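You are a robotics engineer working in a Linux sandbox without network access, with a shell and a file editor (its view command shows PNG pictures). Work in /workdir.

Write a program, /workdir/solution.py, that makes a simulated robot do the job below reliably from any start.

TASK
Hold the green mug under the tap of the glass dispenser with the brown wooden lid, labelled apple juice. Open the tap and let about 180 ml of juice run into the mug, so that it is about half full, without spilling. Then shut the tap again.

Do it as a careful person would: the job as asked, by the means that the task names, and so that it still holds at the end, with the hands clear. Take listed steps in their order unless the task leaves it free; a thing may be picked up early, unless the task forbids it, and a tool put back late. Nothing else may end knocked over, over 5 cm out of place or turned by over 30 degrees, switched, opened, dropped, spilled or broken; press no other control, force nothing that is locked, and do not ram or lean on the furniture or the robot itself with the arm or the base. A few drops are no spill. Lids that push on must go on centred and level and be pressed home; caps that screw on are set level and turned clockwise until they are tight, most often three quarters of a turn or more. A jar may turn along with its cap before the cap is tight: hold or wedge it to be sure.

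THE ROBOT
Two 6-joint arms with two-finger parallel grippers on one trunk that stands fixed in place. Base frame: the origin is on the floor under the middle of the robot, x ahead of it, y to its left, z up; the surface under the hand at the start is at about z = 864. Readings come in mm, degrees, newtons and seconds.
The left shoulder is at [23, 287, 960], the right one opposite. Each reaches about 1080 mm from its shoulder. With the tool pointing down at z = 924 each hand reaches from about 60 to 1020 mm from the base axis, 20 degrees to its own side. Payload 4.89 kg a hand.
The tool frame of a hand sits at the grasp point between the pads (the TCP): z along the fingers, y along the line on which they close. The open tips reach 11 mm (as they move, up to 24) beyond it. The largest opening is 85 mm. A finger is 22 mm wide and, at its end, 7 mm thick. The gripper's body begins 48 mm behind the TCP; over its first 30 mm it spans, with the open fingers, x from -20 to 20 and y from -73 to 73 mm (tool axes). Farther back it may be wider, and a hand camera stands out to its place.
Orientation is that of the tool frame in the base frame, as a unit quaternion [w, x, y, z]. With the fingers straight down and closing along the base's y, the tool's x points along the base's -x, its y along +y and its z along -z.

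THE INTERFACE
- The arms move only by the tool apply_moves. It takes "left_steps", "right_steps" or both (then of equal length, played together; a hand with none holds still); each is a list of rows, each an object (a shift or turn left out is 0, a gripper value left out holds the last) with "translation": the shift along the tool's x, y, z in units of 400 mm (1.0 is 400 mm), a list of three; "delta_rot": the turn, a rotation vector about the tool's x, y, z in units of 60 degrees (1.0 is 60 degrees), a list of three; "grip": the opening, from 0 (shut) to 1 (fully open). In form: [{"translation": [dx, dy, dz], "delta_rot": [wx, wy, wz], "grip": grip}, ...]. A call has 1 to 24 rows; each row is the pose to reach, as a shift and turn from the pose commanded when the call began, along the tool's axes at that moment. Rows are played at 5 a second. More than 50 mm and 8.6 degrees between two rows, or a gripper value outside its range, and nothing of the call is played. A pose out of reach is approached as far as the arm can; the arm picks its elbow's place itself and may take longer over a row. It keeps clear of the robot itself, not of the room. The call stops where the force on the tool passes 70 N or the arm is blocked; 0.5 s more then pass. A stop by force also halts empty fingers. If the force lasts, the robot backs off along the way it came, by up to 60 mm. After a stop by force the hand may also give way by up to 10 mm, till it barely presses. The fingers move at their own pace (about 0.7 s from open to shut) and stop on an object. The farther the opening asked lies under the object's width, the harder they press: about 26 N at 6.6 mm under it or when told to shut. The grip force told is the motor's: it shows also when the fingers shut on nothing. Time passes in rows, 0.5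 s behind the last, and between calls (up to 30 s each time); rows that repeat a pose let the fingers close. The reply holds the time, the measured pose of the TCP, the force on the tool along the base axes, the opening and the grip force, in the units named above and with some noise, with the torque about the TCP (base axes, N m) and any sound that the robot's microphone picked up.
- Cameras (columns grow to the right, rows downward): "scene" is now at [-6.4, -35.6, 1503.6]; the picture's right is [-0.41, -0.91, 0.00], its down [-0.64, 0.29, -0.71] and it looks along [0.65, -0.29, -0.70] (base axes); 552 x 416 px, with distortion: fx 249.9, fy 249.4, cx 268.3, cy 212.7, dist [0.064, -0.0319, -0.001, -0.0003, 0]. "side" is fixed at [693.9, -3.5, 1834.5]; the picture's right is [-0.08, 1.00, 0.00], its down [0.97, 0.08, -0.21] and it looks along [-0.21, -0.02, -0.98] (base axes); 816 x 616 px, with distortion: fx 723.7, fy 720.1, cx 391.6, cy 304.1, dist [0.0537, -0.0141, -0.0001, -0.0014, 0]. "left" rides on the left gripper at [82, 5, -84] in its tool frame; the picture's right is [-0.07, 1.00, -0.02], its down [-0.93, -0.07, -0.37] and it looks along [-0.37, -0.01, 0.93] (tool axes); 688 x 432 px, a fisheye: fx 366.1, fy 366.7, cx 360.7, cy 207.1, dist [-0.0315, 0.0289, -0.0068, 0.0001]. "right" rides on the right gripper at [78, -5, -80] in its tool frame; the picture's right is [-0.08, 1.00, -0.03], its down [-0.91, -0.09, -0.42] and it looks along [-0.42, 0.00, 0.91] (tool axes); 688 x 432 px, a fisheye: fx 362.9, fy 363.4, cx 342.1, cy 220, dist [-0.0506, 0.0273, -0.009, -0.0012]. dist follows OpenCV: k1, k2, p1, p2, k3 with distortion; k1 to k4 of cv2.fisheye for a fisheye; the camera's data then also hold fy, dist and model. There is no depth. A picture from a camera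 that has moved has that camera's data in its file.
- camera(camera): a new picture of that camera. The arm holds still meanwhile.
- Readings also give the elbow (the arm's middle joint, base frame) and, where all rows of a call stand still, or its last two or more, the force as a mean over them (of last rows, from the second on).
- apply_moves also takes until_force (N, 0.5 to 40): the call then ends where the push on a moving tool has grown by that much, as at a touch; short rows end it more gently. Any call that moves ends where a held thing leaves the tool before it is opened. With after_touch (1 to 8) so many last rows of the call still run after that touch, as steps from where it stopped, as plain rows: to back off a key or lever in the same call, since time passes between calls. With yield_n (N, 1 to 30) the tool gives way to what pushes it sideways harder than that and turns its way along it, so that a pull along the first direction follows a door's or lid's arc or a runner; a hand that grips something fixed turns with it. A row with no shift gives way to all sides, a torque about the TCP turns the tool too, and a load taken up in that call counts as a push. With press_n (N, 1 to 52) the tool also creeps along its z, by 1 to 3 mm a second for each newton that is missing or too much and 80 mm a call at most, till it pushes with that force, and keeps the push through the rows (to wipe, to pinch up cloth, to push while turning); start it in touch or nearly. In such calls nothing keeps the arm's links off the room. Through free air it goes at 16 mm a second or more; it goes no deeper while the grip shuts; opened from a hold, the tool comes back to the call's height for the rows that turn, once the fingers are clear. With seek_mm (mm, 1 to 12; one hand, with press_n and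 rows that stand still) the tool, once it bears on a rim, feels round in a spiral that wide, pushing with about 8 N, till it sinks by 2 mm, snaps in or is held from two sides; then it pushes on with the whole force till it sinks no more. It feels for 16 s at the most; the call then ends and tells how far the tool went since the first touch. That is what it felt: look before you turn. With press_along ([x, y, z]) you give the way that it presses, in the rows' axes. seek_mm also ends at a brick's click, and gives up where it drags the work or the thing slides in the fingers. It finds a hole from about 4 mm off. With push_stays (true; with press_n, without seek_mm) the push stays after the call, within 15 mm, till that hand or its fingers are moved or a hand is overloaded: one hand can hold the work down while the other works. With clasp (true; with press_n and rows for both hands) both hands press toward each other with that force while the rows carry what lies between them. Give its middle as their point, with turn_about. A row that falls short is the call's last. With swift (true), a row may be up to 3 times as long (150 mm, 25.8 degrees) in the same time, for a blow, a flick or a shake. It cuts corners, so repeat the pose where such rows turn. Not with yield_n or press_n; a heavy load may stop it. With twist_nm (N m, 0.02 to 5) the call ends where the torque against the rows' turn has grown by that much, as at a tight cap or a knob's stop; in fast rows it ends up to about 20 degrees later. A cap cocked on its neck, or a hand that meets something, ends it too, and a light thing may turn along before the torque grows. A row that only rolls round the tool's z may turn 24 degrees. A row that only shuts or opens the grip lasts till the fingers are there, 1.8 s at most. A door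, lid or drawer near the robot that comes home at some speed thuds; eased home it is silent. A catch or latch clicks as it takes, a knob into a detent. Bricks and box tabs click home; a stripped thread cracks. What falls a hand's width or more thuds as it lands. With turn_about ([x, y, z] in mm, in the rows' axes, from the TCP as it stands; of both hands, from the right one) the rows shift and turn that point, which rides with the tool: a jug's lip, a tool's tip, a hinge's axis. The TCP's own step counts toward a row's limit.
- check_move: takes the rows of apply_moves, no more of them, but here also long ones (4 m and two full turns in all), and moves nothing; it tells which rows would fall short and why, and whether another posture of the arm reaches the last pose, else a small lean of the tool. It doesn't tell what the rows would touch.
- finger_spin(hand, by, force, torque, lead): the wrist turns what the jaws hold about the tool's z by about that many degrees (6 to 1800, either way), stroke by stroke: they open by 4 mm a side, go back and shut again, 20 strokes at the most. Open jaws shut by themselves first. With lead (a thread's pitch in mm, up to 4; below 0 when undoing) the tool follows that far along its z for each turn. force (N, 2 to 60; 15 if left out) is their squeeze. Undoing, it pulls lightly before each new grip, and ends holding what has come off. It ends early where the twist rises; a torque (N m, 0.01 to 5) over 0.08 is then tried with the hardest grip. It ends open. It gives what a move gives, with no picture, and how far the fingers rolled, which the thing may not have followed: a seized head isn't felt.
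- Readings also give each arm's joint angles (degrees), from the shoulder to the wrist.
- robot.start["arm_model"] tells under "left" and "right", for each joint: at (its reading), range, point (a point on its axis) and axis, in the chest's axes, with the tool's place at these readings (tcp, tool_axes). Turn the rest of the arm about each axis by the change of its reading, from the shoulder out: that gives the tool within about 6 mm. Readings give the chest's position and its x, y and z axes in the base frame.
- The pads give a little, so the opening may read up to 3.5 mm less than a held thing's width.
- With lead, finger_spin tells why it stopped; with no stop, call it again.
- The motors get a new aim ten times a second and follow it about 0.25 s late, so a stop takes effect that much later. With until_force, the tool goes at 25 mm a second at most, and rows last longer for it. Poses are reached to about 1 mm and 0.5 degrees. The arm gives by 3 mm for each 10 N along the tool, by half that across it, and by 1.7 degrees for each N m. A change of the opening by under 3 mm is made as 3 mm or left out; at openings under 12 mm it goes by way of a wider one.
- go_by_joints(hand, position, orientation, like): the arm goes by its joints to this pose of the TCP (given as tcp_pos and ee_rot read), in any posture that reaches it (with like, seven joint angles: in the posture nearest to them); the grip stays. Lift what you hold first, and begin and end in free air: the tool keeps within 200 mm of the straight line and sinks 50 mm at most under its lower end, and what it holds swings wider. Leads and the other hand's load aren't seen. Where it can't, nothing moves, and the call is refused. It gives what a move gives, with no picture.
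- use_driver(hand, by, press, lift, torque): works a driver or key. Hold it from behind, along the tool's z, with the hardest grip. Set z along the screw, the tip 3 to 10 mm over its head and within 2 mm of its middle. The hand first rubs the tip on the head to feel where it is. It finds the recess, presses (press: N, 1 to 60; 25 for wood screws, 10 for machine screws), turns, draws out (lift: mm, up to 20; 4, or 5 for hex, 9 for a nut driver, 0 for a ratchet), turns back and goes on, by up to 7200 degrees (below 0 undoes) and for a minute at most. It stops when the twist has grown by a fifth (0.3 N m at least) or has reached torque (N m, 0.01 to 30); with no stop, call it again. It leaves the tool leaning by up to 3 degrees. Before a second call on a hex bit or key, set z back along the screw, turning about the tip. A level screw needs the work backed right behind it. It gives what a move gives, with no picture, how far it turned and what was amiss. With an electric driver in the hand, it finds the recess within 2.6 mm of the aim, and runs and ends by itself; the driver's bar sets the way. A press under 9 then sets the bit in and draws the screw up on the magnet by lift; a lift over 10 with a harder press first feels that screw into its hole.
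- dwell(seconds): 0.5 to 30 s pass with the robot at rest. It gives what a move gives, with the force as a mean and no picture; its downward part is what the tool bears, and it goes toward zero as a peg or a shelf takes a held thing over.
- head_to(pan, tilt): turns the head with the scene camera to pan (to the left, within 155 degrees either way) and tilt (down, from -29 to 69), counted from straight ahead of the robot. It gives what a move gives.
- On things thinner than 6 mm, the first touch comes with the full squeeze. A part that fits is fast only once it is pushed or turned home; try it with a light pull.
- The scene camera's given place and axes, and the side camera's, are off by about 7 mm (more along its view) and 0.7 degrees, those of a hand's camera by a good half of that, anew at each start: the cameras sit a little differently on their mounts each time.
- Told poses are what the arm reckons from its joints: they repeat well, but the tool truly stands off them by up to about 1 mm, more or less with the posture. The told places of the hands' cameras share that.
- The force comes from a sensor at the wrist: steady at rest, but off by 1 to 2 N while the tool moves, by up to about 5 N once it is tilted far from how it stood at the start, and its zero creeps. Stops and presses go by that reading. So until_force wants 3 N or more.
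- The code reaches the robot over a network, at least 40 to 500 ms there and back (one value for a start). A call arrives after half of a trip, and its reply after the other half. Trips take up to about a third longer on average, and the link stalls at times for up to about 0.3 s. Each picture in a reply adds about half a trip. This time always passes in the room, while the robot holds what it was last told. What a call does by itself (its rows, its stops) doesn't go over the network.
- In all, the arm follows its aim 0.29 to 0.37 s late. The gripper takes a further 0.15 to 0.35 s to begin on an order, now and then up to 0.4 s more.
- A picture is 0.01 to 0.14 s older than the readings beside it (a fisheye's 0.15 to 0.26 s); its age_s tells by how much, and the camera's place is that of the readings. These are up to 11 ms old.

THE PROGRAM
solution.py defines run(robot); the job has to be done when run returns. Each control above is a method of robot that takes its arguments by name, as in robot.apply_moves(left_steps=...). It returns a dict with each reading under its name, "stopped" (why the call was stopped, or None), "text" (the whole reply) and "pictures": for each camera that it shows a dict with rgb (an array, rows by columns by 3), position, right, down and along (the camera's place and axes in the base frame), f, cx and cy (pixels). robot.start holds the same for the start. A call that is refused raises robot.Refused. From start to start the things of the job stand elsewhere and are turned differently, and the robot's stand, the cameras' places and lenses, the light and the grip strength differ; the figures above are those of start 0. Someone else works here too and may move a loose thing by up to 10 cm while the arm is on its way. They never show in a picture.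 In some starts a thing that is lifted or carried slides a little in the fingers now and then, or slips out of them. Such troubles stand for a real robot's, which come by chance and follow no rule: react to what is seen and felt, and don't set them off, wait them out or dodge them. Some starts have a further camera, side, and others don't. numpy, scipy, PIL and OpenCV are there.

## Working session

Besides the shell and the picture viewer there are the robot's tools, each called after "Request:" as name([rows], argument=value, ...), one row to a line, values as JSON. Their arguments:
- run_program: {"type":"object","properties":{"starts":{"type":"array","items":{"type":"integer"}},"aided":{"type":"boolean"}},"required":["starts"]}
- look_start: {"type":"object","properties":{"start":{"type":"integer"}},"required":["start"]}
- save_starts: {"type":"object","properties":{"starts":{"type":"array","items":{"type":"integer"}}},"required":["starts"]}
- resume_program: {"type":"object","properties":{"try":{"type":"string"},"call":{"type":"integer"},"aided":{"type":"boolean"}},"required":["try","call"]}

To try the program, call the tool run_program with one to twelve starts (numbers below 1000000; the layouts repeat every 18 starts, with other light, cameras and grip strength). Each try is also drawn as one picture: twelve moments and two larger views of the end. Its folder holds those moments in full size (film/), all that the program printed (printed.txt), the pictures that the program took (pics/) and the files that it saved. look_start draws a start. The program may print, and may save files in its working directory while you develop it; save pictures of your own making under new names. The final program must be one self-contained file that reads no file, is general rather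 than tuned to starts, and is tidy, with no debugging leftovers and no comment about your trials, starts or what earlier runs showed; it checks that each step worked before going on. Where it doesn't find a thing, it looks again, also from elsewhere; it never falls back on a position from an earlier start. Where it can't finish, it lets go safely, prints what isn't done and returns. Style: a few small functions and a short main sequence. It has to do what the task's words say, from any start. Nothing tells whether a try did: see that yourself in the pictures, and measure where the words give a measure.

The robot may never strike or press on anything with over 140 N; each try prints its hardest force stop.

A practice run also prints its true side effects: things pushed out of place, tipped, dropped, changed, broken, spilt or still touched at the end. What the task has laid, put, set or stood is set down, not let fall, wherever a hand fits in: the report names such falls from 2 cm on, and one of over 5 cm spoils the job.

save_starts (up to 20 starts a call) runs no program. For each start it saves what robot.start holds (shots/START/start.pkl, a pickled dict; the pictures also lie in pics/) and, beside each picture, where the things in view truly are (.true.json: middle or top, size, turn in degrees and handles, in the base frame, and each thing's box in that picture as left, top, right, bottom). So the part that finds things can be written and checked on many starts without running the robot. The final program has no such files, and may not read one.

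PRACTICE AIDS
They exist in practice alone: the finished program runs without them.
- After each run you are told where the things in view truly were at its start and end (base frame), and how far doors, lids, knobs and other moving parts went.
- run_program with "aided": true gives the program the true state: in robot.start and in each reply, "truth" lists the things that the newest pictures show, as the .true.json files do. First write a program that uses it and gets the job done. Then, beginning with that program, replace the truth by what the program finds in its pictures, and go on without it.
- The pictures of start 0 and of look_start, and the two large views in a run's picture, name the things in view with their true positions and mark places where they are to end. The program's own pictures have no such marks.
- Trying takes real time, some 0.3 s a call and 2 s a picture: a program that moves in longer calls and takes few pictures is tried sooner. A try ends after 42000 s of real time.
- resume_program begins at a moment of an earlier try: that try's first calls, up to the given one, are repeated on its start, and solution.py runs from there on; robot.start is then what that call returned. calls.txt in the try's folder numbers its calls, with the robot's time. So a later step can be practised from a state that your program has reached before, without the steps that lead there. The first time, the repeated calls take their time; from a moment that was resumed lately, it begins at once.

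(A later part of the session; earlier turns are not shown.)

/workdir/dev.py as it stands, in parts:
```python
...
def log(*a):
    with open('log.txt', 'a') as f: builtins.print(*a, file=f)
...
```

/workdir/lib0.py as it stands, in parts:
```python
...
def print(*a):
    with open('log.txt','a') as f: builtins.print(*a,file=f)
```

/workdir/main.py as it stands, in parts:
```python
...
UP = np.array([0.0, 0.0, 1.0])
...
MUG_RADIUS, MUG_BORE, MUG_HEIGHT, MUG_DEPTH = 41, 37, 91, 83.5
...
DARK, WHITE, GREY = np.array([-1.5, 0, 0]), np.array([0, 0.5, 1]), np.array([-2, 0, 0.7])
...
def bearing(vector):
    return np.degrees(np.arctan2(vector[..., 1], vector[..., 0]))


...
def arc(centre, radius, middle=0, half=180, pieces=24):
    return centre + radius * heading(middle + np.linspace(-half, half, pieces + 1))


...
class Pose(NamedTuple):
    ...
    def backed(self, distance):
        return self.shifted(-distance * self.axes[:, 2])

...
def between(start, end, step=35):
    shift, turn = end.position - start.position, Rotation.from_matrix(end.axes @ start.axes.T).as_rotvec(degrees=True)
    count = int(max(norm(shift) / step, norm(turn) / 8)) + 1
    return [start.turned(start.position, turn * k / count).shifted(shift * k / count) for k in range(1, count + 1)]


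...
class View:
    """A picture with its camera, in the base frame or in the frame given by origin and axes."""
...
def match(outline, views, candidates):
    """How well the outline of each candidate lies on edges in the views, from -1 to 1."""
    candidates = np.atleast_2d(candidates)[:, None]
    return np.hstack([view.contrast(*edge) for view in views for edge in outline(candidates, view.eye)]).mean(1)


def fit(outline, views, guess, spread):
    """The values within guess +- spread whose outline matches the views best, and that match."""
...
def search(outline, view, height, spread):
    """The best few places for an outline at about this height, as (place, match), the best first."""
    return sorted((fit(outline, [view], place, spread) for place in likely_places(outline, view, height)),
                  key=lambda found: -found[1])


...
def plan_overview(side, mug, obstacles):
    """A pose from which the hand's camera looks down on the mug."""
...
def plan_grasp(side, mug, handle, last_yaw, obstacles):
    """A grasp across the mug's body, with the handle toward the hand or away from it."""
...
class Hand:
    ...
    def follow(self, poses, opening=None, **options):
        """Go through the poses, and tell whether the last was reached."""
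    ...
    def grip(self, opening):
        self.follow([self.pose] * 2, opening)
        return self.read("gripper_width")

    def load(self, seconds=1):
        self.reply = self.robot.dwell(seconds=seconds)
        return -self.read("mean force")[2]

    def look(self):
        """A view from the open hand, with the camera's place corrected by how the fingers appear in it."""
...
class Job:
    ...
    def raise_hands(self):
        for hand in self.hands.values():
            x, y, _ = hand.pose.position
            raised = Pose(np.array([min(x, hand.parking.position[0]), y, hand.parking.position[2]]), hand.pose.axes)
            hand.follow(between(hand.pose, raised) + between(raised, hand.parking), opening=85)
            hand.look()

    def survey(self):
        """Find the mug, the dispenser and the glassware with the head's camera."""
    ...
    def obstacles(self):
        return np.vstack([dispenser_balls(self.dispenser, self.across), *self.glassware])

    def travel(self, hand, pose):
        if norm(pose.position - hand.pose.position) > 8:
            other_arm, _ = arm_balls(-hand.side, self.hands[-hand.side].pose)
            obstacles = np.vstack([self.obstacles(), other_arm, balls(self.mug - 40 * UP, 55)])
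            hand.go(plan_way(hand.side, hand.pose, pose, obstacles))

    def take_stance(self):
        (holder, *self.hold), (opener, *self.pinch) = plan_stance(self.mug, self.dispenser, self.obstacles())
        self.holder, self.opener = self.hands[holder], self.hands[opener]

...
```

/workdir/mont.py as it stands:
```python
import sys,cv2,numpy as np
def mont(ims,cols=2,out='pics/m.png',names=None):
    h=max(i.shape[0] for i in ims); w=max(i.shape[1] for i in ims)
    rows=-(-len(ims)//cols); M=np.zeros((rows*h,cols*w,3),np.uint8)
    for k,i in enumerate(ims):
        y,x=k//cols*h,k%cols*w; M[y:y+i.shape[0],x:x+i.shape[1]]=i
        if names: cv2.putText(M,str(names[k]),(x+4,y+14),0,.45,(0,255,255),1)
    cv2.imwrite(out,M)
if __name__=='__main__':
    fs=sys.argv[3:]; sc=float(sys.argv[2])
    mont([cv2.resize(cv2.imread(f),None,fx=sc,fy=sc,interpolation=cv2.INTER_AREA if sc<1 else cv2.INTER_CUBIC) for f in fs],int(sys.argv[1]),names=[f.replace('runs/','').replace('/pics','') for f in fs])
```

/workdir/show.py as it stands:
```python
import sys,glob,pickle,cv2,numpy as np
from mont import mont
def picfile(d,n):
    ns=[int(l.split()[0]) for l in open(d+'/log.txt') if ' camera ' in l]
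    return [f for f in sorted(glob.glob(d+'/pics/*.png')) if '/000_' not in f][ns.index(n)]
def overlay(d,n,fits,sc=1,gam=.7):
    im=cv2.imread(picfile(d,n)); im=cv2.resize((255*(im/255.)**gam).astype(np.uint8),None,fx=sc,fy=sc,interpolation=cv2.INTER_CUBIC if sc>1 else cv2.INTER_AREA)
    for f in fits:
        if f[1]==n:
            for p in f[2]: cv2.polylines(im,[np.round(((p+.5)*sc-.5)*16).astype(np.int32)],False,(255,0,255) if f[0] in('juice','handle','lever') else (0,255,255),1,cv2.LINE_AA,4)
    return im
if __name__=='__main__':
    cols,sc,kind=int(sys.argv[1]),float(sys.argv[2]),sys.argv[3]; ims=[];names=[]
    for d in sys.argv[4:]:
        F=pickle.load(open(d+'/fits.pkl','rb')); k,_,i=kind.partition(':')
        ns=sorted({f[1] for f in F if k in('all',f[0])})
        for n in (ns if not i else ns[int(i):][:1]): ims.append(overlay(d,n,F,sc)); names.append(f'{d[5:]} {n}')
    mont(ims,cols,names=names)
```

View /workdir/pics/m.png

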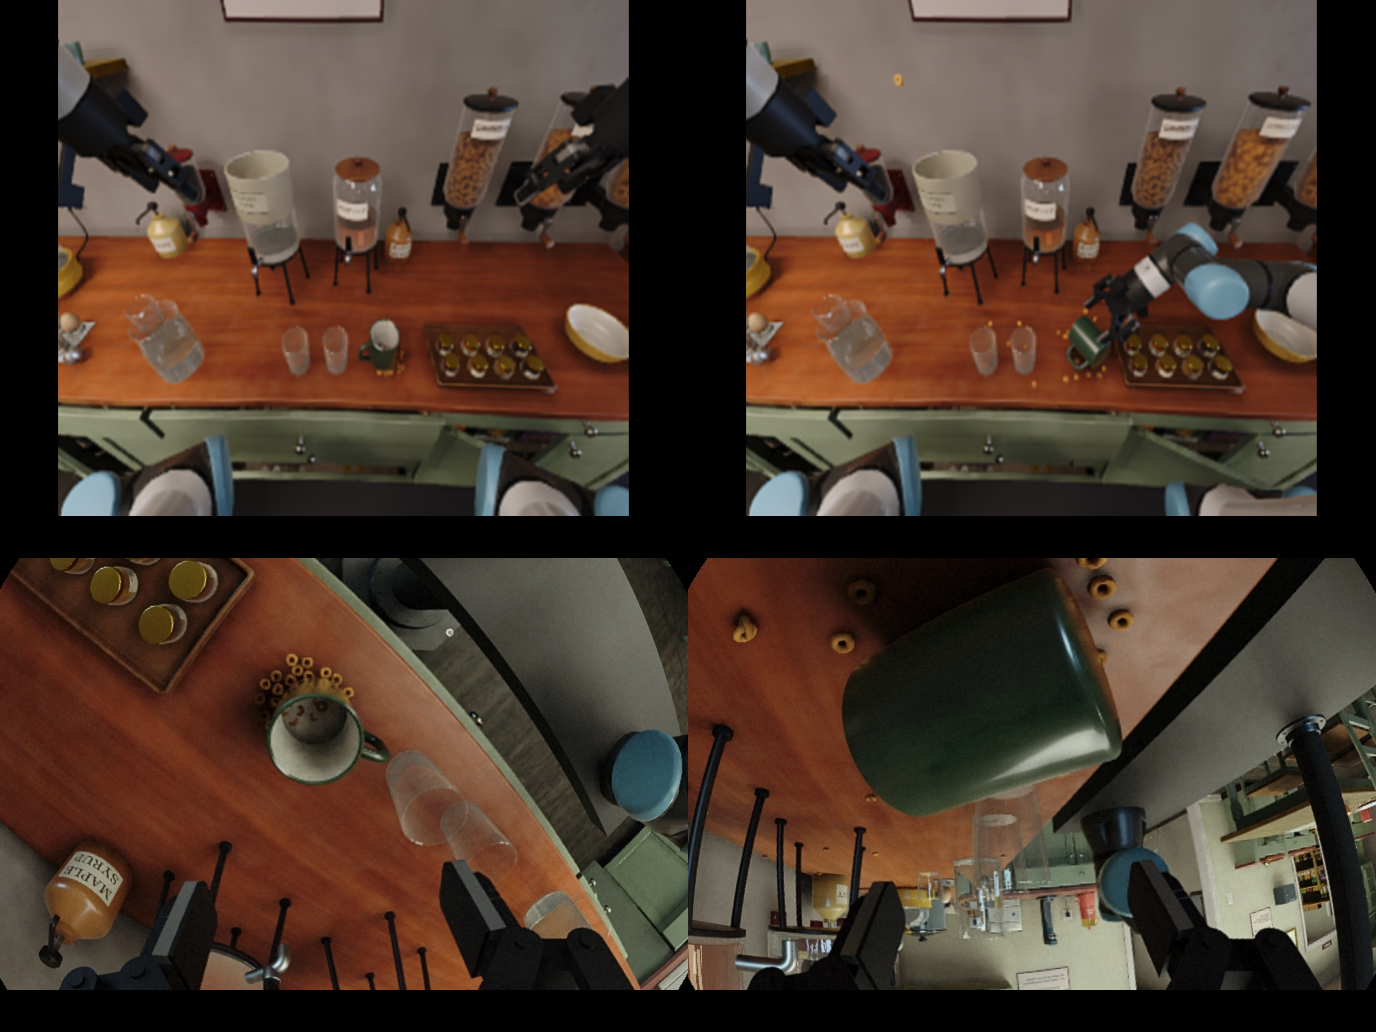

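```bash
cd /workdir && python3 show.py 5 0.42 handle:0 runs/013_start{1,3,4,6,7,11,15,16} runs/014_start{0,2,5,8,9,10,12,49,14,17}
cat > x1.py <<'E'

def _run(robot):
    job = Job(robot); job.raise_hands(); job.survey(); job.take_stance()
    hand = job.holder; obstacles = job.obstacles()
    job.travel(hand, plan_overview(hand.side, job.mug, obstacles))
    views = [hand.look()]
    job.mug, q = search(mug_outline, views[-1], job.mug[2], [12, 12, 15])[0]
    (handle,), _ = fit(partial(handle_outline, job.mug), views, [0], 180)
    grasp = plan_grasp(hand.side, job.mug, handle, job.dispenser[3] + job.hold[0], obstacles)
    for p in between(hand.pose, grasp.backed(80), 15) + between(grasp.backed(80), grasp, 15):
        hand.follow([p], until_force=4)
        m = [t for t in hand.reply['truth'] if t['name'] == 'mug']
        log('    mug', m and (m[0]['centre'], m[0]['yaw'], m[0]['tilt']))
        if m and m[0]['tilt'] > 20: break
    else:
        hand.look(); hand.grip(72); hand.grip(85)
    hand.look()
E
cat main.py dev.py x1.py > solution.py
```

```text
(no output)
```

View /workdir/pics/m.png

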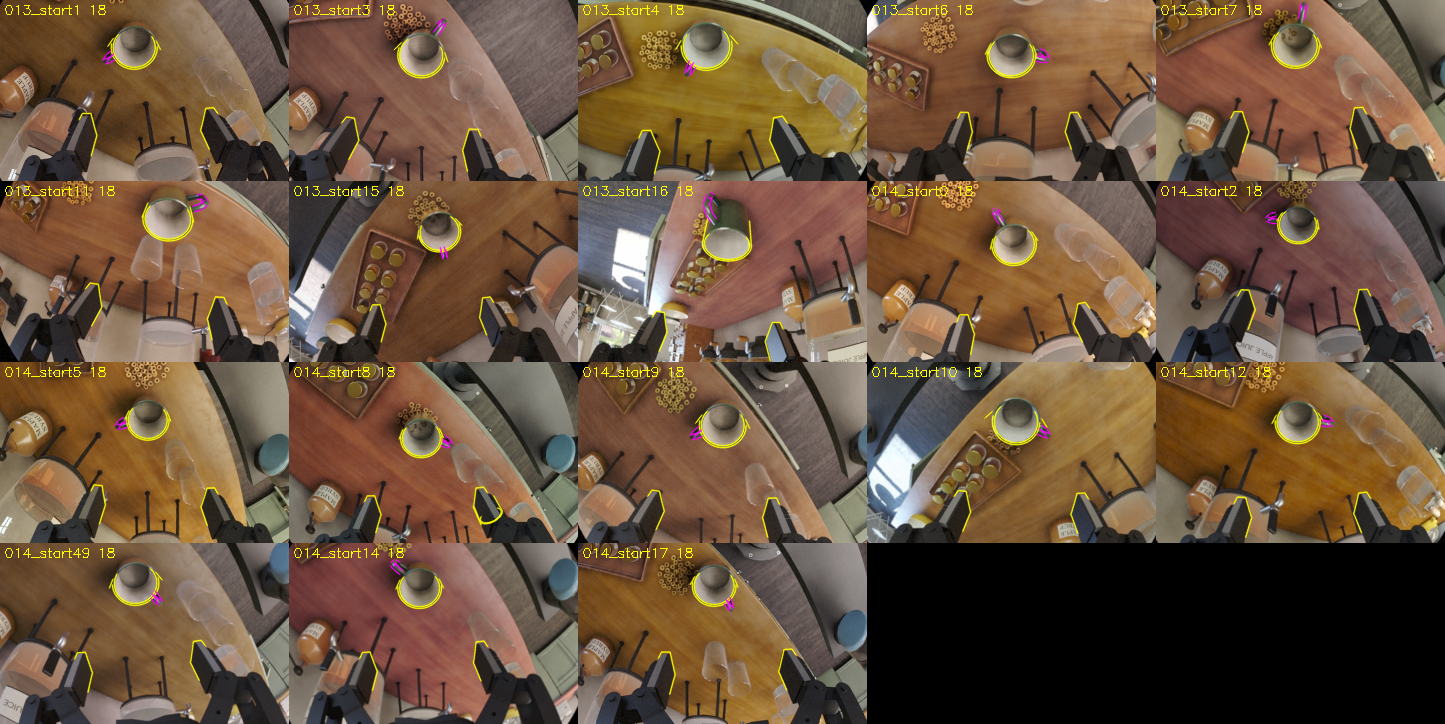

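Request:
run_program(starts=[8,26,44], aided=true)

```text
start 8: the program ran to its end; ended at 44 s after 34 calls; force stops 0; side effects: the hand isn't clear of mug; picture: runs/015_start8/film.png
truly, at the start (base frame, mm): mug middle [375.0, -75.0, 913.0], turned 147.0 degrees; water filter tap middle [520.0, 292.0, 1074.0], turned to 0.0 degrees (shut 0.0, open 60.0); filter upper tank middle [627.0, 264.0, 1197.0], turned -104.0 degrees; juice dispenser tap middle [569.0, 15.0, 1074.0], turned to 0.0 degrees (shut 0.0, open 60.0); juice dispenser lid middle [671.0, -10.0, 1239.0], turned -104.0 degrees; water filter middle [600.0, 271.0, 1006.0], turned -104.0 degrees; juice glass middle [360.0, 154.0, 917.0], turned 131.0 degrees; juice glass middle [362.0, 47.0, 917.0], turned -145.0 degrees; granola dispenser lid middle [714.0, -354.0, 1368.0], turned -90.0 degrees; juice dispenser middle [645.0, -3.0, 1046.0], turned -104.0 degrees; granola dispenser crank middle [638.0, -354.0, 1060.0], turned to 0.0 degrees (shut 0.0, open 360.0); mini cherry jam middle [355.0, -267.0, 892.0], turned -72.0 degrees; mini cherry jam middle [406.0, -267.0, 892.0], turned -71.0 degrees
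truly, at the end (base frame, mm): mug middle [375.0, -76.0, 913.0], turned 147.0 degrees; juice glass middle [362.0, 47.0, 917.0], turned -145.0 degrees; mini cherry jam middle [406.0, -267.0, 892.0], turned -71.0 degrees; mini cherry jam middle [355.0, -267.0, 892.0], turned -72.0 degrees; juice glass middle [360.0, 154.0, 917.0], turned 131.0 degrees; juice dispenser tap middle [569.0, 15.0, 1074.0], turned to 0.0 degrees (shut 0.0, open 60.0); mini apricot jam middle [406.0, -339.0, 892.0], turned -106.0 degrees; mini apricot jam middle [356.0, -339.0, 892.0], turned -88.0 degrees; water filter tap middle [520.0, 292.0, 1074.0], turned to 0.0 degrees (shut 0.0, open 60.0); jam tray middle [394.0, -373.0, 876.0], turned -89.0 degrees; filter upper tank middle [627.0, 264.0, 1197.0], turned -104.0 degrees; juice dispenser middle [645.0, -3.0, 1046.0], turned -104.0 degrees; mini honey middle [356.0, -408.0, 892.0], turned -64.0 degrees; mini honey middle [408.0, -408.0, 892.0], turned -102.0 degrees; cider sachet middle [348.0, -46.0, 619.0]; buffet top drawer middle [427.0, 149.0, 674.0], slid to 46.6 (shut 0.0, open 380.0)
truly, parts that move: water filter tap turns from 0 (shut) to 60 (open) degrees: 0 at the start, 0 to 0 on the way, 0 at the end; juice dispenser tap turns from 0 (shut) to 60 (open) degrees: 0 at the start, 0 to 0 on the way, 0 at the end; granola dispenser crank turns from 0 (shut) to 360 (open) degrees: 0 at the start, 0 to 0 on the way, 0 at the end; buffet top drawer slides from 0 (shut) to 380 (open) mm: 46.6 at the start, 46.6 to 46.6 on the way, 46.6 at the end

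start 26: the program ran to its end; ended at 52 s after 35 calls; force stops 0; side effects: the hand isn't clear of mug; picture: runs/015_start26/film.png
truly, at the start (base frame, mm): mug middle [375.0, -75.0, 913.0], turned 147.0 degrees; granola dispenser crank middle [638.0, -354.0, 1060.0], turned to 0.0 degrees (shut 0.0, open 360.0); granola dispenser lid middle [714.0, -354.0, 1368.0], turned -90.0 degrees; water filter tap middle [520.0, 292.0, 1074.0], turned to 0.0 degrees (shut 0.0, open 60.0); filter upper tank middle [627.0, 264.0, 1197.0], turned -104.0 degrees; juice dispenser tap middle [569.0, 15.0, 1074.0], turned to 0.0 degrees (shut 0.0, open 60.0); mini cherry jam middle [406.0, -267.0, 892.0], turned -71.0 degrees; mini apricot jam middle [406.0, -339.0, 892.0], turned -106.0 degrees; juice dispenser lid middle [671.0, -10.0, 1239.0], turned -104.0 degrees; mini cherry jam middle [355.0, -267.0, 892.0], turned -72.0 degrees; mini apricot jam middle [356.0, -339.0, 892.0], turned -88.0 degrees; maple syrup pump middle [760.0, -187.0, 1043.0], slid to -0.0 (shut 0.0, open 13.0); mini honey middle [408.0, -408.0, 892.0], turned -102.0 degrees; jam tray middle [394.0, -373.0, 876.0], turned -89.0 degrees; mini honey middle [356.0, -408.0, 892.0], turned -64.0 degrees; juice dispenser middle [645.0, -3.0, 1046.0], turned -104.0 degrees
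truly, at the end (base frame, mm): mug middle [374.0, -77.0, 913.0], turned 151.0 degrees; juice glass middle [362.0, 47.0, 917.0], turned -145.0 degrees; mini cherry jam middle [406.0, -267.0, 892.0], turned -71.0 degrees; mini cherry jam middle [355.0, -267.0, 892.0], turned -72.0 degrees; juice glass middle [360.0, 154.0, 917.0], turned 131.0 degrees; juice dispenser tap middle [569.0, 15.0, 1074.0], turned to 0.0 degrees (shut 0.0, open 60.0); mini apricot jam middle [406.0, -339.0, 892.0], turned -106.0 degrees; mini apricot jam middle [356.0, -339.0, 892.0], turned -88.0 degrees; water filter tap middle [520.0, 292.0, 1074.0], turned to 0.0 degrees (shut 0.0, open 60.0); filter upper tank middle [627.0, 264.0, 1197.0], turned -104.0 degrees; jam tray middle [394.0, -373.0, 876.0], turned -89.0 degrees; juice dispenser middle [645.0, -3.0, 1046.0], turned -104.0 degrees; cider sachet middle [348.0, -46.0, 619.0]; mini honey middle [356.0, -408.0, 892.0], turned -64.0 degrees; mini honey middle [408.0, -408.0, 892.0], turned -102.0 degrees; buffet top drawer middle [427.0, 149.0, 674.0], slid to 46.6 (shut 0.0, open 380.0)
truly, parts that move: granola dispenser crank turns from 0 (shut) to 360 (open) degrees: 0 at the start, 0 to 0 on the way, 0 at the end; water filter tap turns from 0 (shut) to 60 (open) degrees: 0 at the start, 0 to 0 on the way, 0 at the end; juice dispenser tap turns from 0 (shut) to 60 (open) degrees: 0 at the start, 0 to 0 on the way, 0 at the end; maple syrup pump slides from 0 (shut) to 13 (open) mm: -0 at the start, -0 to -0 on the way, -0 at the end; buffet top drawer slides from 0 (shut) to 380 (open) mm: 46.6 at the start, 46.6 to 46.6 on the way, 46.6 at the end

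start 44: the program ran to its end; ended at 30 s after 22 calls; force stops 0; side effects: none; picture: runs/015_start44/film.png
truly, at the start (base frame, mm): mug middle [375.0, -75.0, 913.0], turned 147.0 degrees; water filter tap middle [520.0, 292.0, 1074.0], turned to 0.0 degrees (shut 0.0, open 60.0); filter upper tank middle [627.0, 264.0, 1197.0], turned -104.0 degrees; juice dispenser tap middle [569.0, 15.0, 1074.0], turned to 0.0 degrees (shut 0.0, open 60.0); granola dispenser crank middle [638.0, -354.0, 1060.0], turned to 0.0 degrees (shut 0.0, open 360.0); granola dispenser lid middle [714.0, -354.0, 1368.0], turned -90.0 degrees; juice dispenser lid middle [671.0, -10.0, 1239.0], turned -104.0 degrees; mini cherry jam middle [406.0, -267.0, 892.0], turned -71.0 degrees; mini cherry jam middle [355.0, -267.0, 892.0], turned -72.0 degrees; mini apricot jam middle [406.0, -339.0, 892.0], turned -106.0 degrees; water filter middle [600.0, 271.0, 1006.0], turned -104.0 degrees; juice glass middle [360.0, 154.0, 917.0], turned 131.0 degrees; mini apricot jam middle [356.0, -339.0, 892.0], turned -88.0 degrees; juice glass middle [362.0, 47.0, 917.0], turned -145.0 degrees; juice dispenser middle [645.0, -3.0, 1046.0], turned -104.0 degrees; mini honey middle [408.0, -408.0, 892.0], turned -102.0 degrees
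truly, at the end (base frame, mm): mug middle [391.0, -149.0, 913.0], turned 156.0 degrees; mini cherry jam middle [406.0, -267.0, 892.0], turned -71.0 degrees; mini cherry jam middle [355.0, -267.0, 892.0], turned -72.0 degrees; juice glass middle [362.0, 47.0, 917.0], turned -145.0 degrees; juice dispenser tap middle [569.0, 15.0, 1074.0], turned to 0.0 degrees (shut 0.0, open 60.0); mini apricot jam middle [406.0, -339.0, 892.0], turned -106.0 degrees; mini apricot jam middle [356.0, -339.0, 892.0], turned -88.0 degrees; water filter tap middle [520.0, 292.0, 1074.0], turned to 0.0 degrees (shut 0.0, open 60.0); filter upper tank middle [627.0, 264.0, 1197.0], turned -104.0 degrees; jam tray middle [394.0, -373.0, 876.0], turned -89.0 degrees; juice dispenser middle [645.0, -3.0, 1046.0], turned -104.0 degrees; juice glass middle [360.0, 154.0, 917.0], turned 131.0 degrees; mini honey middle [408.0, -408.0, 892.0], turned -102.0 degrees; mini honey middle [356.0, -408.0, 892.0], turned -64.0 degrees; granola dispenser crank middle [638.0, -354.0, 1060.0], turned to 0.0 degrees (shut 0.0, open 360.0); juice dispenser lid middle [671.0, -10.0, 1239.0], turned -104.0 degrees
truly, parts that move: water filter tap turns from 0 (shut) to 60 (open) degrees: 0 at the start, 0 to 0 on the way, 0 at the end; juice dispenser tap turns from 0 (shut) to 60 (open) degrees: 0 at the start, 0 to 0 on the way, 0 at the end; granola dispenser crank turns from 0 (shut) to 360 (open) degrees: 0 at the start, 0 to 0 on the way, 0 at the end; maple syrup pump slides from 0 (shut) to 13 (open) mm: -0 at the start, -0 to -0 on the way, -0 at the end
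```

```bash
cd /workdir && for s in 8 26 44; do echo; sed -n '/grasp yaw/,$p' runs/015_start$s/log.txt | cut -c1-110 | grep -v -e finger -e 'TRUE tap' | paste - - | cut -c1-150; done
```

```text
  grasp yaw 101	12 18.0 R 1 4 [379.0, -96.8, 1134.1] F [-0.9, -0.3, 0.5] w 85.3 0.1  
    mug ([375.0, -75.0, 913.0], 147.0, 0)	13 19.2 R 1 4 [380.8, -102.2, 1119.9] F [-0.5, 0.3, 0.5] w 85.3 0.2  
    mug ([375.0, -75.0, 913.0], 147.0, 0)	14 20.5 R 1 4 [382.5, -106.4, 1105.7] F [-1.5, 0.0, 0.4] w 85.3 0.1  
    mug ([375.0, -75.0, 913.0], 147.0, 0)	15 21.7 R 1 4 [383.9, -111.0, 1092.5] F [-0.7, 0.6, -0.4] w 85.3 0.0  
    mug ([375.0, -75.0, 913.0], 147.0, 0)	16 23.0 R 1 4 [385.5, -115.9, 1078.3] F [-0.6, -0.1, -0.3] w 85.3 0.0  
    mug ([375.0, -75.0, 913.0], 147.0, 0)	17 24.2 R 1 4 [386.8, -121.2, 1065.0] F [-0.7, 0.4, 0.1] w 85.3 0.0  
    mug ([375.0, -75.0, 913.0], 147.0, 0)	18 25.5 R 1 4 [388.5, -125.8, 1051.2] F [-0.3, -0.4, 0.4] w 85.3 0.1  
    mug ([375.0, -75.0, 913.0], 147.0, 0)	19 26.7 R 1 4 [390.1, -130.8, 1037.0] F [-0.5, -0.6, 0.8] w 85.3 0.1  
    mug ([375.0, -75.0, 913.0], 147.0, 0)	20 28.0 R 1 4 [391.7, -135.3, 1023.1] F [-0.4, -0.4, 0.5] w 85.3 0.1  
    mug ([375.0, -75.0, 913.0], 147.0, 0)	21 29.2 R 1 4 [393.4, -140.2, 1008.9] F [-0.6, -0.1, 0.5] w 85.3 0.1  
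    mug ([375.0, -75.0, 913.0], 147.0, 0)	22 30.5 R 1 4 [394.8, -145.2, 995.2] F [-0.1, -1.6, 0.8] w 85.3 0.1  
    mug ([375.0, -75.0, 913.0], 147.0, 0)	23 31.7 R 1 4 [392.6, -135.9, 985.9] F [-0.5, -0.3, 0.2] w 85.3 0.1  
    mug ([375.0, -75.0, 913.0], 147.0, 0)	24 32.9 R 1 4 [390.8, -126.9, 976.4] F [-0.3, -0.8, 0.6] w 85.3 0.0  
    mug ([375.0, -75.0, 913.0], 147.0, 0)	25 34.1 R 1 4 [389.0, -117.5, 967.0] F [-0.1, -0.8, 0.6] w 85.3 0.0  
    mug ([375.0, -75.0, 913.0], 147.0, 0)	26 35.2 R 1 4 [387.3, -107.7, 958.0] F [-0.3, -1.5, 1.4] w 85.3 0.0  
    mug ([375.0, -75.0, 913.0], 147.0, 0)	27 36.4 R 1 4 [385.1, -98.2, 948.6] F [0.2, -0.6, 0.5] w 85.3 0.2  
    mug ([375.0, -75.0, 913.0], 147.0, 0)	28 37.6 R 1 4 [383.4, -89.5, 939.0] F [-0.8, -1.1, 1.0] w 85.3 0.0  
    mug ([375.0, -75.0, 913.0], 147.0, 0)	29 38.7 dwell [-1.83, 1.75, -1.64] [-0.66, -1.01, 1.19]
30 camera right	   TRUE mug [383.7 -85.4 958. ] 112.0 0
31 41.3 R 2  [383.3, -89.5, 938.8] F [-0.7, -0.9, 0.8] w 80.8 61.7  	32 42.8 R 2  [383.3, -89.4, 939.4] F [-0.1, -0.8, 0.4] w 85.3 0.0  
33 43.8 dwell [-1.81, 1.82, -1.59] [-0.42, -0.87, 0.58]	34 camera right
   TRUE mug [383.7 -86.4 958. ] 112.0 0	

  grasp yaw 102	12 20.3 R 1 4 [384.6, -81.4, 1138.3] F [-0.2, -1.0, 0.1] w 85.1 0.1  
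    mug ([375.0, -75.0, 913.0], 147.0, 0)	13 21.8 R 1 4 [386.0, -87.3, 1125.2] F [-0.8, -0.8, 0.1] w 85.1 0.0  
    mug ([375.0, -75.0, 913.0], 147.0, 0)	14 23.2 R 1 4 [386.7, -92.8, 1111.4] F [-0.8, -1.3, 0.1] w 85.1 0.2  
    mug ([375.0, -75.0, 913.0], 147.0, 0)	15 24.6 R 1 4 [388.0, -98.4, 1099.1] F [-0.5, -1.0, -0.1] w 85.1 0.0  
    mug ([375.0, -75.0, 913.0], 147.0, 0)	16 26.1 R 1 4 [389.7, -103.6, 1085.7] F [-0.7, -1.1, 0.2] w 85.1 0.0  
    mug ([375.0, -75.0, 913.0], 147.0, 0)	17 27.5 R 1 4 [390.1, -109.5, 1071.9] F [-1.2, -1.7, 0.1] w 85.1 0.0  
    mug ([375.0, -75.0, 913.0], 147.0, 0)	18 29.0 R 1 4 [391.1, -113.7, 1058.8] F [-0.9, -1.5, 0.2] w 85.1 0.1  
    mug ([375.0, -75.0, 913.0], 147.0, 0)	19 30.4 R 1 4 [392.2, -119.8, 1045.4] F [-1.1, -1.8, 0.6] w 85.1 0.0  
    mug ([375.0, -75.0, 913.0], 147.0, 0)	20 31.9 R 1 4 [393.3, -125.4, 1031.6] F [-1.3, -1.5, 0.6] w 85.1 0.1  
    mug ([375.0, -75.0, 913.0], 147.0, 0)	21 33.3 R 1 4 [394.5, -130.7, 1018.3] F [-1.3, -1.8, 0.6] w 85.1 0.2  
    mug ([375.0, -75.0, 913.0], 147.0, 0)	22 34.7 R 1 4 [395.0, -136.0, 1005.5] F [-1.0, -2.0, 0.9] w 85.1 0.0  
    mug ([375.0, -75.0, 913.0], 147.0, 0)	23 36.2 R 1 4 [397.0, -141.3, 991.6] F [-1.3, -2.1, 1.3] w 85.1 0.0  
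    mug ([375.0, -75.0, 913.0], 147.0, 0)	24 37.5 R 1 4 [394.2, -132.1, 982.2] F [-0.9, -2.5, 1.3] w 85.1 0.1  
    mug ([375.0, -75.0, 913.0], 147.0, 0)	25 38.9 R 1 4 [392.9, -122.5, 972.8] F [-1.1, -2.1, 0.8] w 85.1 0.1  
    mug ([375.0, -75.0, 913.0], 147.0, 0)	26 40.5 R 1 4 [390.7, -113.3, 964.4] F [-0.9, -2.3, 1.6] w 85.1 0.1  
    mug ([375.0, -75.0, 913.0], 147.0, 0)	27 41.9 R 1 4 [388.8, -103.6, 955.1] F [-1.0, -2.1, 0.7] w 85.1 0.1  
    mug ([375.0, -75.0, 913.0], 147.0, 0)	28 43.3 R 1 4 [386.7, -94.5, 945.5] F [-1.1, -2.4, 1.2] w 85.1 0.1  
    mug ([375.0, -75.0, 913.0], 147.0, 0)	29 44.6 R 1 4 [384.4, -84.9, 935.7] F [-0.4, -2.1, 1.1] w 85.1 0.0  
    mug ([375.0, -75.0, 913.0], 147.0, 0)	30 45.9 dwell [-0.33, -0.86, -0.08] [-0.93, -2.21, 1.09]
31 camera right	   TRUE mug [383.7 -85.4 958. ] 112.0 0
32 48.2 R 2  [384.4, -84.8, 935.3] F [-0.7, -2.1, 1.1] w 81.2 44.9  	33 49.9 R 2  [384.3, -85.0, 936.2] F [-1.2, -2.1, 0.7] w 85.1 0.0  
34 51.1 dwell [-0.34, -0.88, -0.09] [-1.12, -2.21, 0.83]	35 camera right
   TRUE mug [383.4 -86.8 958. ] 116.0 0	

  grasp yaw 102	12 18.5 R 1 4 [385.2, -86.1, 1134.3] F [-0.5, -0.2, -0.5] w 85.2 0.1  
    mug ([375.0, -75.0, 913.0], 147.0, 0)	13 19.7 R 1 4 [385.9, -91.5, 1121.4] F [0.3, 0.0, 0.1] w 85.2 0.0  
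    mug ([375.0, -75.0, 913.0], 147.0, 0)	14 21.1 R 1 4 [386.8, -96.8, 1108.9] F [0.1, 0.0, 0.6] w 85.2 0.1  
    mug ([375.0, -75.0, 913.0], 147.0, 0)	15 22.3 R 1 4 [387.4, -101.2, 1095.0] F [0.4, 0.1, 0.3] w 85.2 0.0  
    mug ([375.0, -75.0, 913.0], 147.0, 0)	16 23.6 R 1 4 [388.9, -106.5, 1081.9] F [0.0, 0.3, 0.7] w 85.2 0.1  
    mug ([375.0, -75.0, 913.0], 147.0, 0)	17 24.9 R 1 4 [389.8, -111.3, 1069.2] F [0.4, 0.2, 0.1] w 85.2 0.1  
    mug ([375.0, -75.0, 913.0], 147.0, 0)	18 26.1 R 1 4 [390.7, -116.2, 1056.5] F [0.2, -0.4, -0.2] w 85.2 0.0  
    mug ([375.0, -75.0, 913.0], 147.0, 0)	19 27.4 R 1 4 [391.7, -121.8, 1042.8] F [0.2, 0.0, 0.3] w 85.2 0.0  
    mug ([375.0, -75.0, 913.0], 147.0, 0)	20 28.6 R 1 4 [392.6, -126.5, 1030.5] F [0.0, -0.1, 0.4] w 85.2 0.1  
    mug ([364.0, -120.0, 919.0], 161.0, 22)	21 29.7 dwell [0.43, 1.15, -1.22] [0.04, -0.15, 0.37]
22 camera right	   TRUE mug [ 401.2 -157.9  958. ] 121.0 0
```

```bash
cd /workdir && python3 - <<'E'
import cv2,glob,numpy as np
from mont import mont
ims=[];names=[]
for d,k in (('015_start8',3),('015_start26',3),('015_start44',2),('013_start7',2)):
    for p in sorted(glob.glob(f'runs/{d}/pics/*right.png'))[-k:]:
        ims.append(cv2.resize((255*(cv2.imread(p)/255.)**.7).astype(np.uint8),None,fx=.65,fy=.65,interpolation=cv2.INTER_AREA));names.append(p[5:])
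mont(ims,3,names=names)
E
```

```text
(no output)
```

View /workdir/pics/m.png

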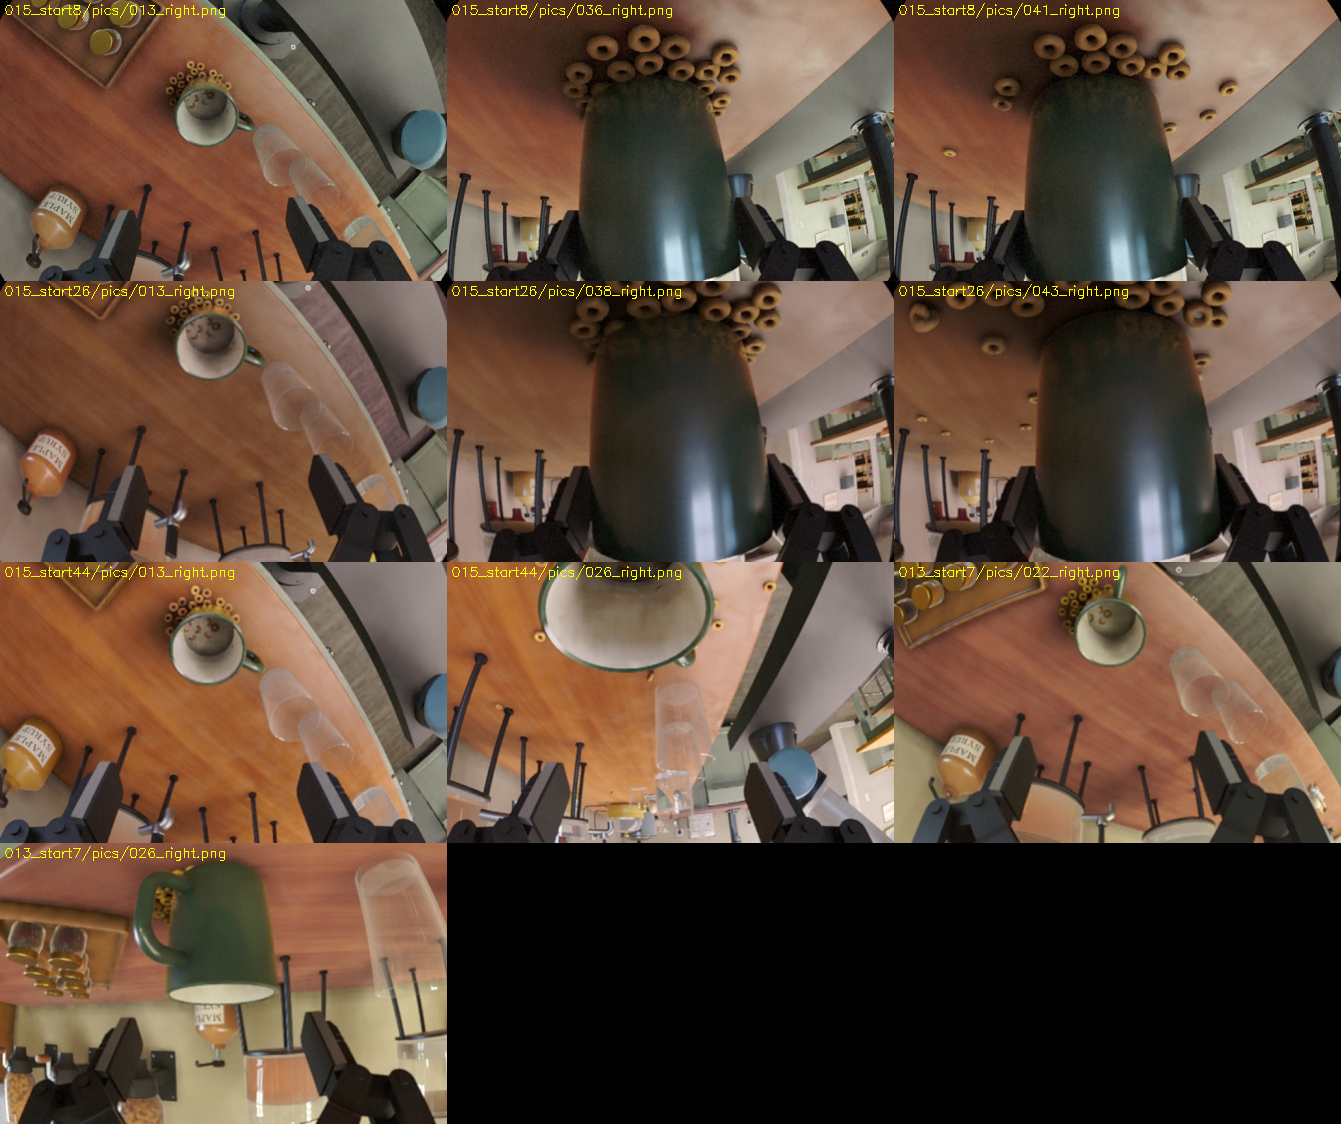

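```bash
cd /workdir && for d in runs/013_start* runs/014_start*; do echo $d $(grep ' juice ' $d/log.txt | cut -d' ' -f5-); done
cat > lev.py <<'E'
import sys,glob,pickle,cv2,numpy as np
from mont import mont
from show import picfile
ims=[];names=[]
for d in sorted(sum((glob.glob(f'runs/{a}*') for a in sys.argv[1:]),[]),key=lambda d:(d[:8],int(d.split('start')[1]))):
    F=[f for f in pickle.load(open(d+'/fits.pkl','rb')) if f[0]=='juice']
    if not F: continue
    f=F[-1]; im=cv2.imread(picfile(d,f[1])); p=f[2][0]; x0=int(p[:,0].mean())-75
    c=im[:130,x0:x0+150]; c=cv2.resize((255*(c/max(c.max(),1))**.55).astype(np.uint8),None,fx=1.6,fy=1.6,interpolation=cv2.INTER_CUBIC)
    for q in p[::4]: cv2.circle(c,tuple(np.round((q-[x0,0]+.5)*1.6-.5).astype(int).tolist()),1,(255,0,255),-1)
    ims.append(c); names.append(f'{d[14:]} {f[3][0]:.1f} {f[4]:.2f}')
mont(ims,6,names=names)
E
python3 lev.py 013 014
```

```text
runs/013_start1 [67.9] 0.30 [45.1] 0.35
runs/013_start11 [74.9] 0.52 [45.2] 0.47
runs/013_start15 [75.] 0.67 [66.] 0.52
runs/013_start16 [59.7] 0.50 [56.9] 0.82 [40.] 0.85
runs/013_start3 [73.] 0.49 [38.5] 0.59
runs/013_start4 [58.6] 0.45 [41.1] 0.72
runs/013_start6 [73.] 0.59 [75.] 0.47
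runs/013_start7 [73.9] 0.50 [39.8] 0.43
runs/014_start0 [69.6] 0.57 [45.5] 0.43
runs/014_start10 [74.3] 0.60 [70.6] 0.48
runs/014_start12 [74.9] 0.35 [42.7] 0.30
runs/014_start14 [75.] 0.60 [75.] 0.45
runs/014_start17 [63.3] 0.60 [67.4] 0.44
runs/014_start2 [69.9] 0.59 [44.] 0.43
runs/014_start49 [75.] 0.56 [73.8] 0.44
runs/014_start5 [69.4] 0.53 [72.6] 0.42
runs/014_start8
runs/014_start9 [54.6] 0.46 [43.8] 0.47
```

View /workdir/pics/m.png

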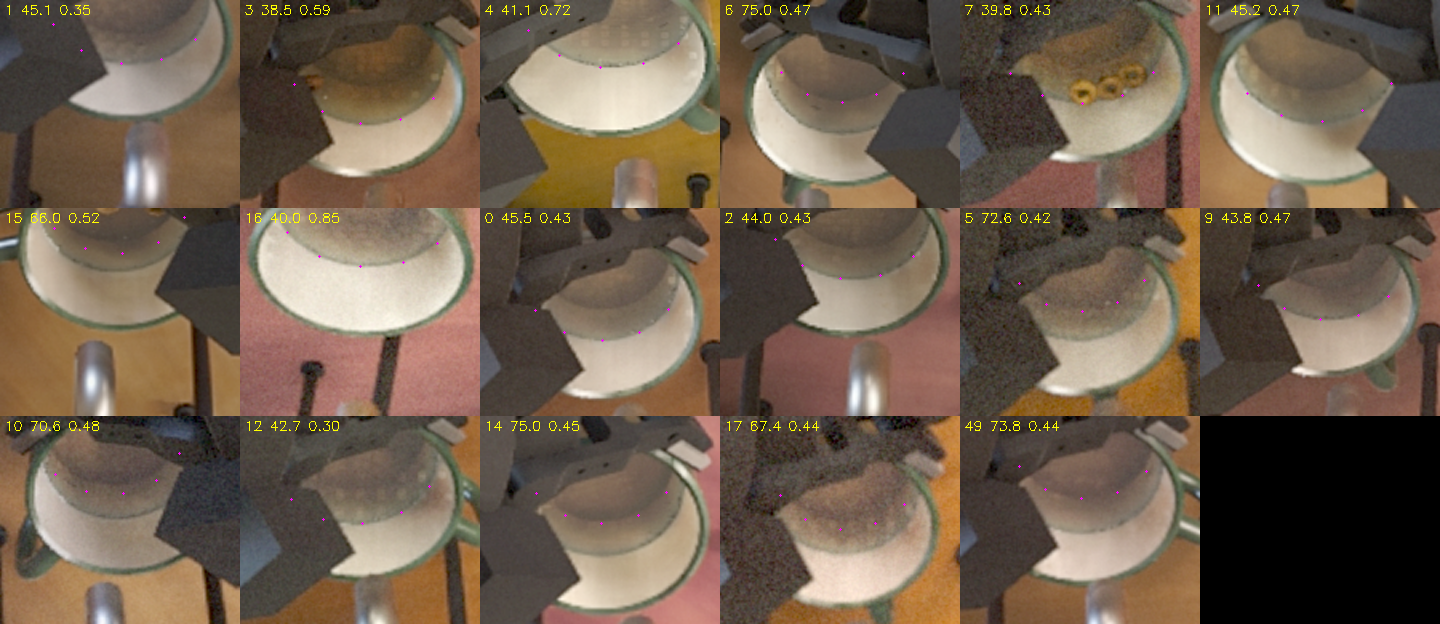

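```bash
cd /workdir && cat vis.py | head -20; cat > fv.py <<'E'
import glob,pickle,json,cv2,numpy as np
import main as M
from show import picfile
def view_of(d,f):
    p=picfile(d,f[1]); j=json.load(open(p[:-4]+'.json')); j['rgb']=cv2.imread(p)[...,::-1].copy()
    v=M.View(j); v.eye=f[5]; return v
def dirs(*a): return sorted(sum((glob.glob(f'runs/{x}*') for x in a),[]),key=lambda d:(d[:8],int(d.split('start')[1])))
def fits(d): return pickle.load(open(d+'/fits.pkl','rb'))
E
cat runs/014_start0/pics/003_left.json; cat > t10.py <<'E'
from fv import *
from main import *
D=[]
for d in dirs('013','014'):
    F=fits(d); R=[f for f in F if f[0]=='rim']
    for i,f in enumerate(R): D.append((d[14:],i,f[3],view_of(d,f)))
ds=np.arange(20,70,.25)
for half,width,gain in ((60,5,2),(35,5,2),(35,1,2),(35,.3,3),(35,.5,3),(25,.5,3),(45,.5,3)):
    out=[];emp=[]
    for n,i,mug,v in D:
        o=lambda depth,eye:[(arc(mug-depth*UP,MUG_BORE+.3,bearing(mug-eye),half,16),-gain*WHITE,width)]
        m=match(o,[v],ds[:,None]); k=m.argmax(); sec=m[abs(ds-ds[k])>5].max()
        if i: out.append(f'{ds[k]:.0f}:{m[k]*100:.0f}/{sec*100:.0f}')
        else: emp.append(round(m[k]*100))
    print(half,width,gain,*out,'\n   empty',*emp)
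E
python3 t10.py
```

```text
import json,numpy as np,cv2,pickle
def load(p):
    d=json.load(open(p.replace('.png','.json'))); d={k:(np.array(v) if isinstance(v,list) else v) for k,v in d.items()}
    d['rgb']=cv2.imread(p)[:,:,::-1].copy(); return d
def axes(c): return np.array([c['right'],c['down'],c['along']])
def project(c,P):
    v=(np.asarray(P,float)-c['position'])@axes(c).T; d=c['dist']
    if c['model']=='fisheye':
        r=np.hypot(v[...,0],v[...,1])+1e-9; t=np.arctan2(r,v[...,2]); s=t*np.polyval([*d[::-1],1],t*t)/r
        x,y=v[...,0]*s,v[...,1]*s
    else:
        a,b=v[...,0]/v[...,2],v[...,1]/v[...,2]; r=a*a+b*b; s=1+d[0]*r+d[1]*r*r+d[4]*r**3
        x=a*s+2*d[2]*a*b+d[3]*(r+2*a*a); y=b*s+d[2]*(r+2*b*b)+2*d[3]*a*b
    return np.stack([c['cx']+c['f']*x,c['cy']+c['fy']*y],-1)
def rays(c,uv):
    K=np.array([[c['f'],0,c['cx']],[0,c['fy'],c['cy']],[0,0,1.]]); uv=np.asarray(uv,float).reshape(-1,1,2)
    f=cv2.fisheye.undistortPoints if c['model']=='fisheye' else cv2.undistortPoints
    n=f(uv,K,np.asarray(c['dist'],float)).reshape(-1,2); v=np.c_[n,np.ones(len(n))]@axes(c)
    return v/np.linalg.norm(v,axis=1,keepdims=True)
def onplane(c,uv,val,ax=2):
{"position": [276.4, 362.8, 1355.2], "right": [0.3867, 0.9205, 0.0557], "down": [0.5791, -0.2895, 0.7622], "along": [0.7177, -0.2625, -0.645], "f": 366.1, "cx": 360.7, "cy": 207.1, "fy": 366.7, "dist": [-0.0315, 0.0289, -0.0068, 0.0001], "model": "fisheye", "age_s": 0.226}60 5 2 45:35/25 38:59/49 41:72/45 41:45/43 40:43/32 45:47/44 66:52/41 57:82/55 40:85/55 46:43/39 44:43/42 41:37/36 44:46/39 70:47/47 43:30/22 42:42/35 68:44/42 39:38/37 
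   empty 30 46 45 55 44 48 63 50 57 59 53 46 59 28 48 60 46
35 5 2 44:39/34 55:69/67 41:85/53 61:54/50 39:56/51 44:53/48 46:61/58 57:89/60 40:88/62 46:62/50 44:63/53 41:59/56 44:76/49 66:54/50 42:45/32 62:50/48 42:73/65 60:49/46 
   empty 44 57 49 63 49 63 70 58 66 64 73 58 57 44 62 68 64
35 1 2 45:44/23 38:70/52 42:85/31 41:61/37 39:59/36 44:56/26 46:74/37 57:86/29 40:85/39 46:62/31 44:66/34 42:60/42 44:81/24 43:50/34 42:47/23 43:55/34 42:74/44 39:52/34 
   empty 31 36 26 39 27 43 45 35 44 40 55 35 33 31 35 44 39
35 0.3 3 46:47/24 38:73/51 42:90/29 42:67/37 40:62/33 44:60/24 47:81/36 58:88/28 41:89/37 47:66/29 45:70/33 42:63/42 44:87/24 44:56/33 43:52/24 43:63/33 42:78/42 39:57/33 
   empty 29 35 25 37 26 41 42 35 41 39 54 35 33 31 34 42 38
35 0.5 3 45:50/27 38:74/57 42:92/33 42:69/41 40:64/35 44:64/28 47:85/41 58:91/33 40:92/43 46:68/34 45:72/37 42:66/47 44:89/27 44:59/38 43:54/26 43:65/38 42:82/47 39:60/37 
   empty 33 40 29 42 30 47 48 40 47 44 60 40 38 35 39 48 44
25 0.5 3 45:56/41 38:96/52 42:93/34 42:86/41 40:89/50 44:62/33 47:86/44 58:94/33 40:93/43 46:90/36 44:94/43 42:87/59 44:93/32 44:79/38 43:61/41 43:83/37 42:87/52 39:71/45 
   empty 48 38 36 40 33 51 50 40 51 45 64 42 40 54 37 55 44
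45 0.5 3 46:47/22 38:70/44 42:91/31 42:67/41 40:60/34 44:66/27 47:71/40 58:87/26 40:92/42 46:62/26 44:70/40 42:61/31 44:67/28 44:52/38 43:47/23 44:60/27 42:63/41 39:55/24 
   empty 23 37 34 43 28 42 46 34 42 42 54 38 36 26 34 43 41
```

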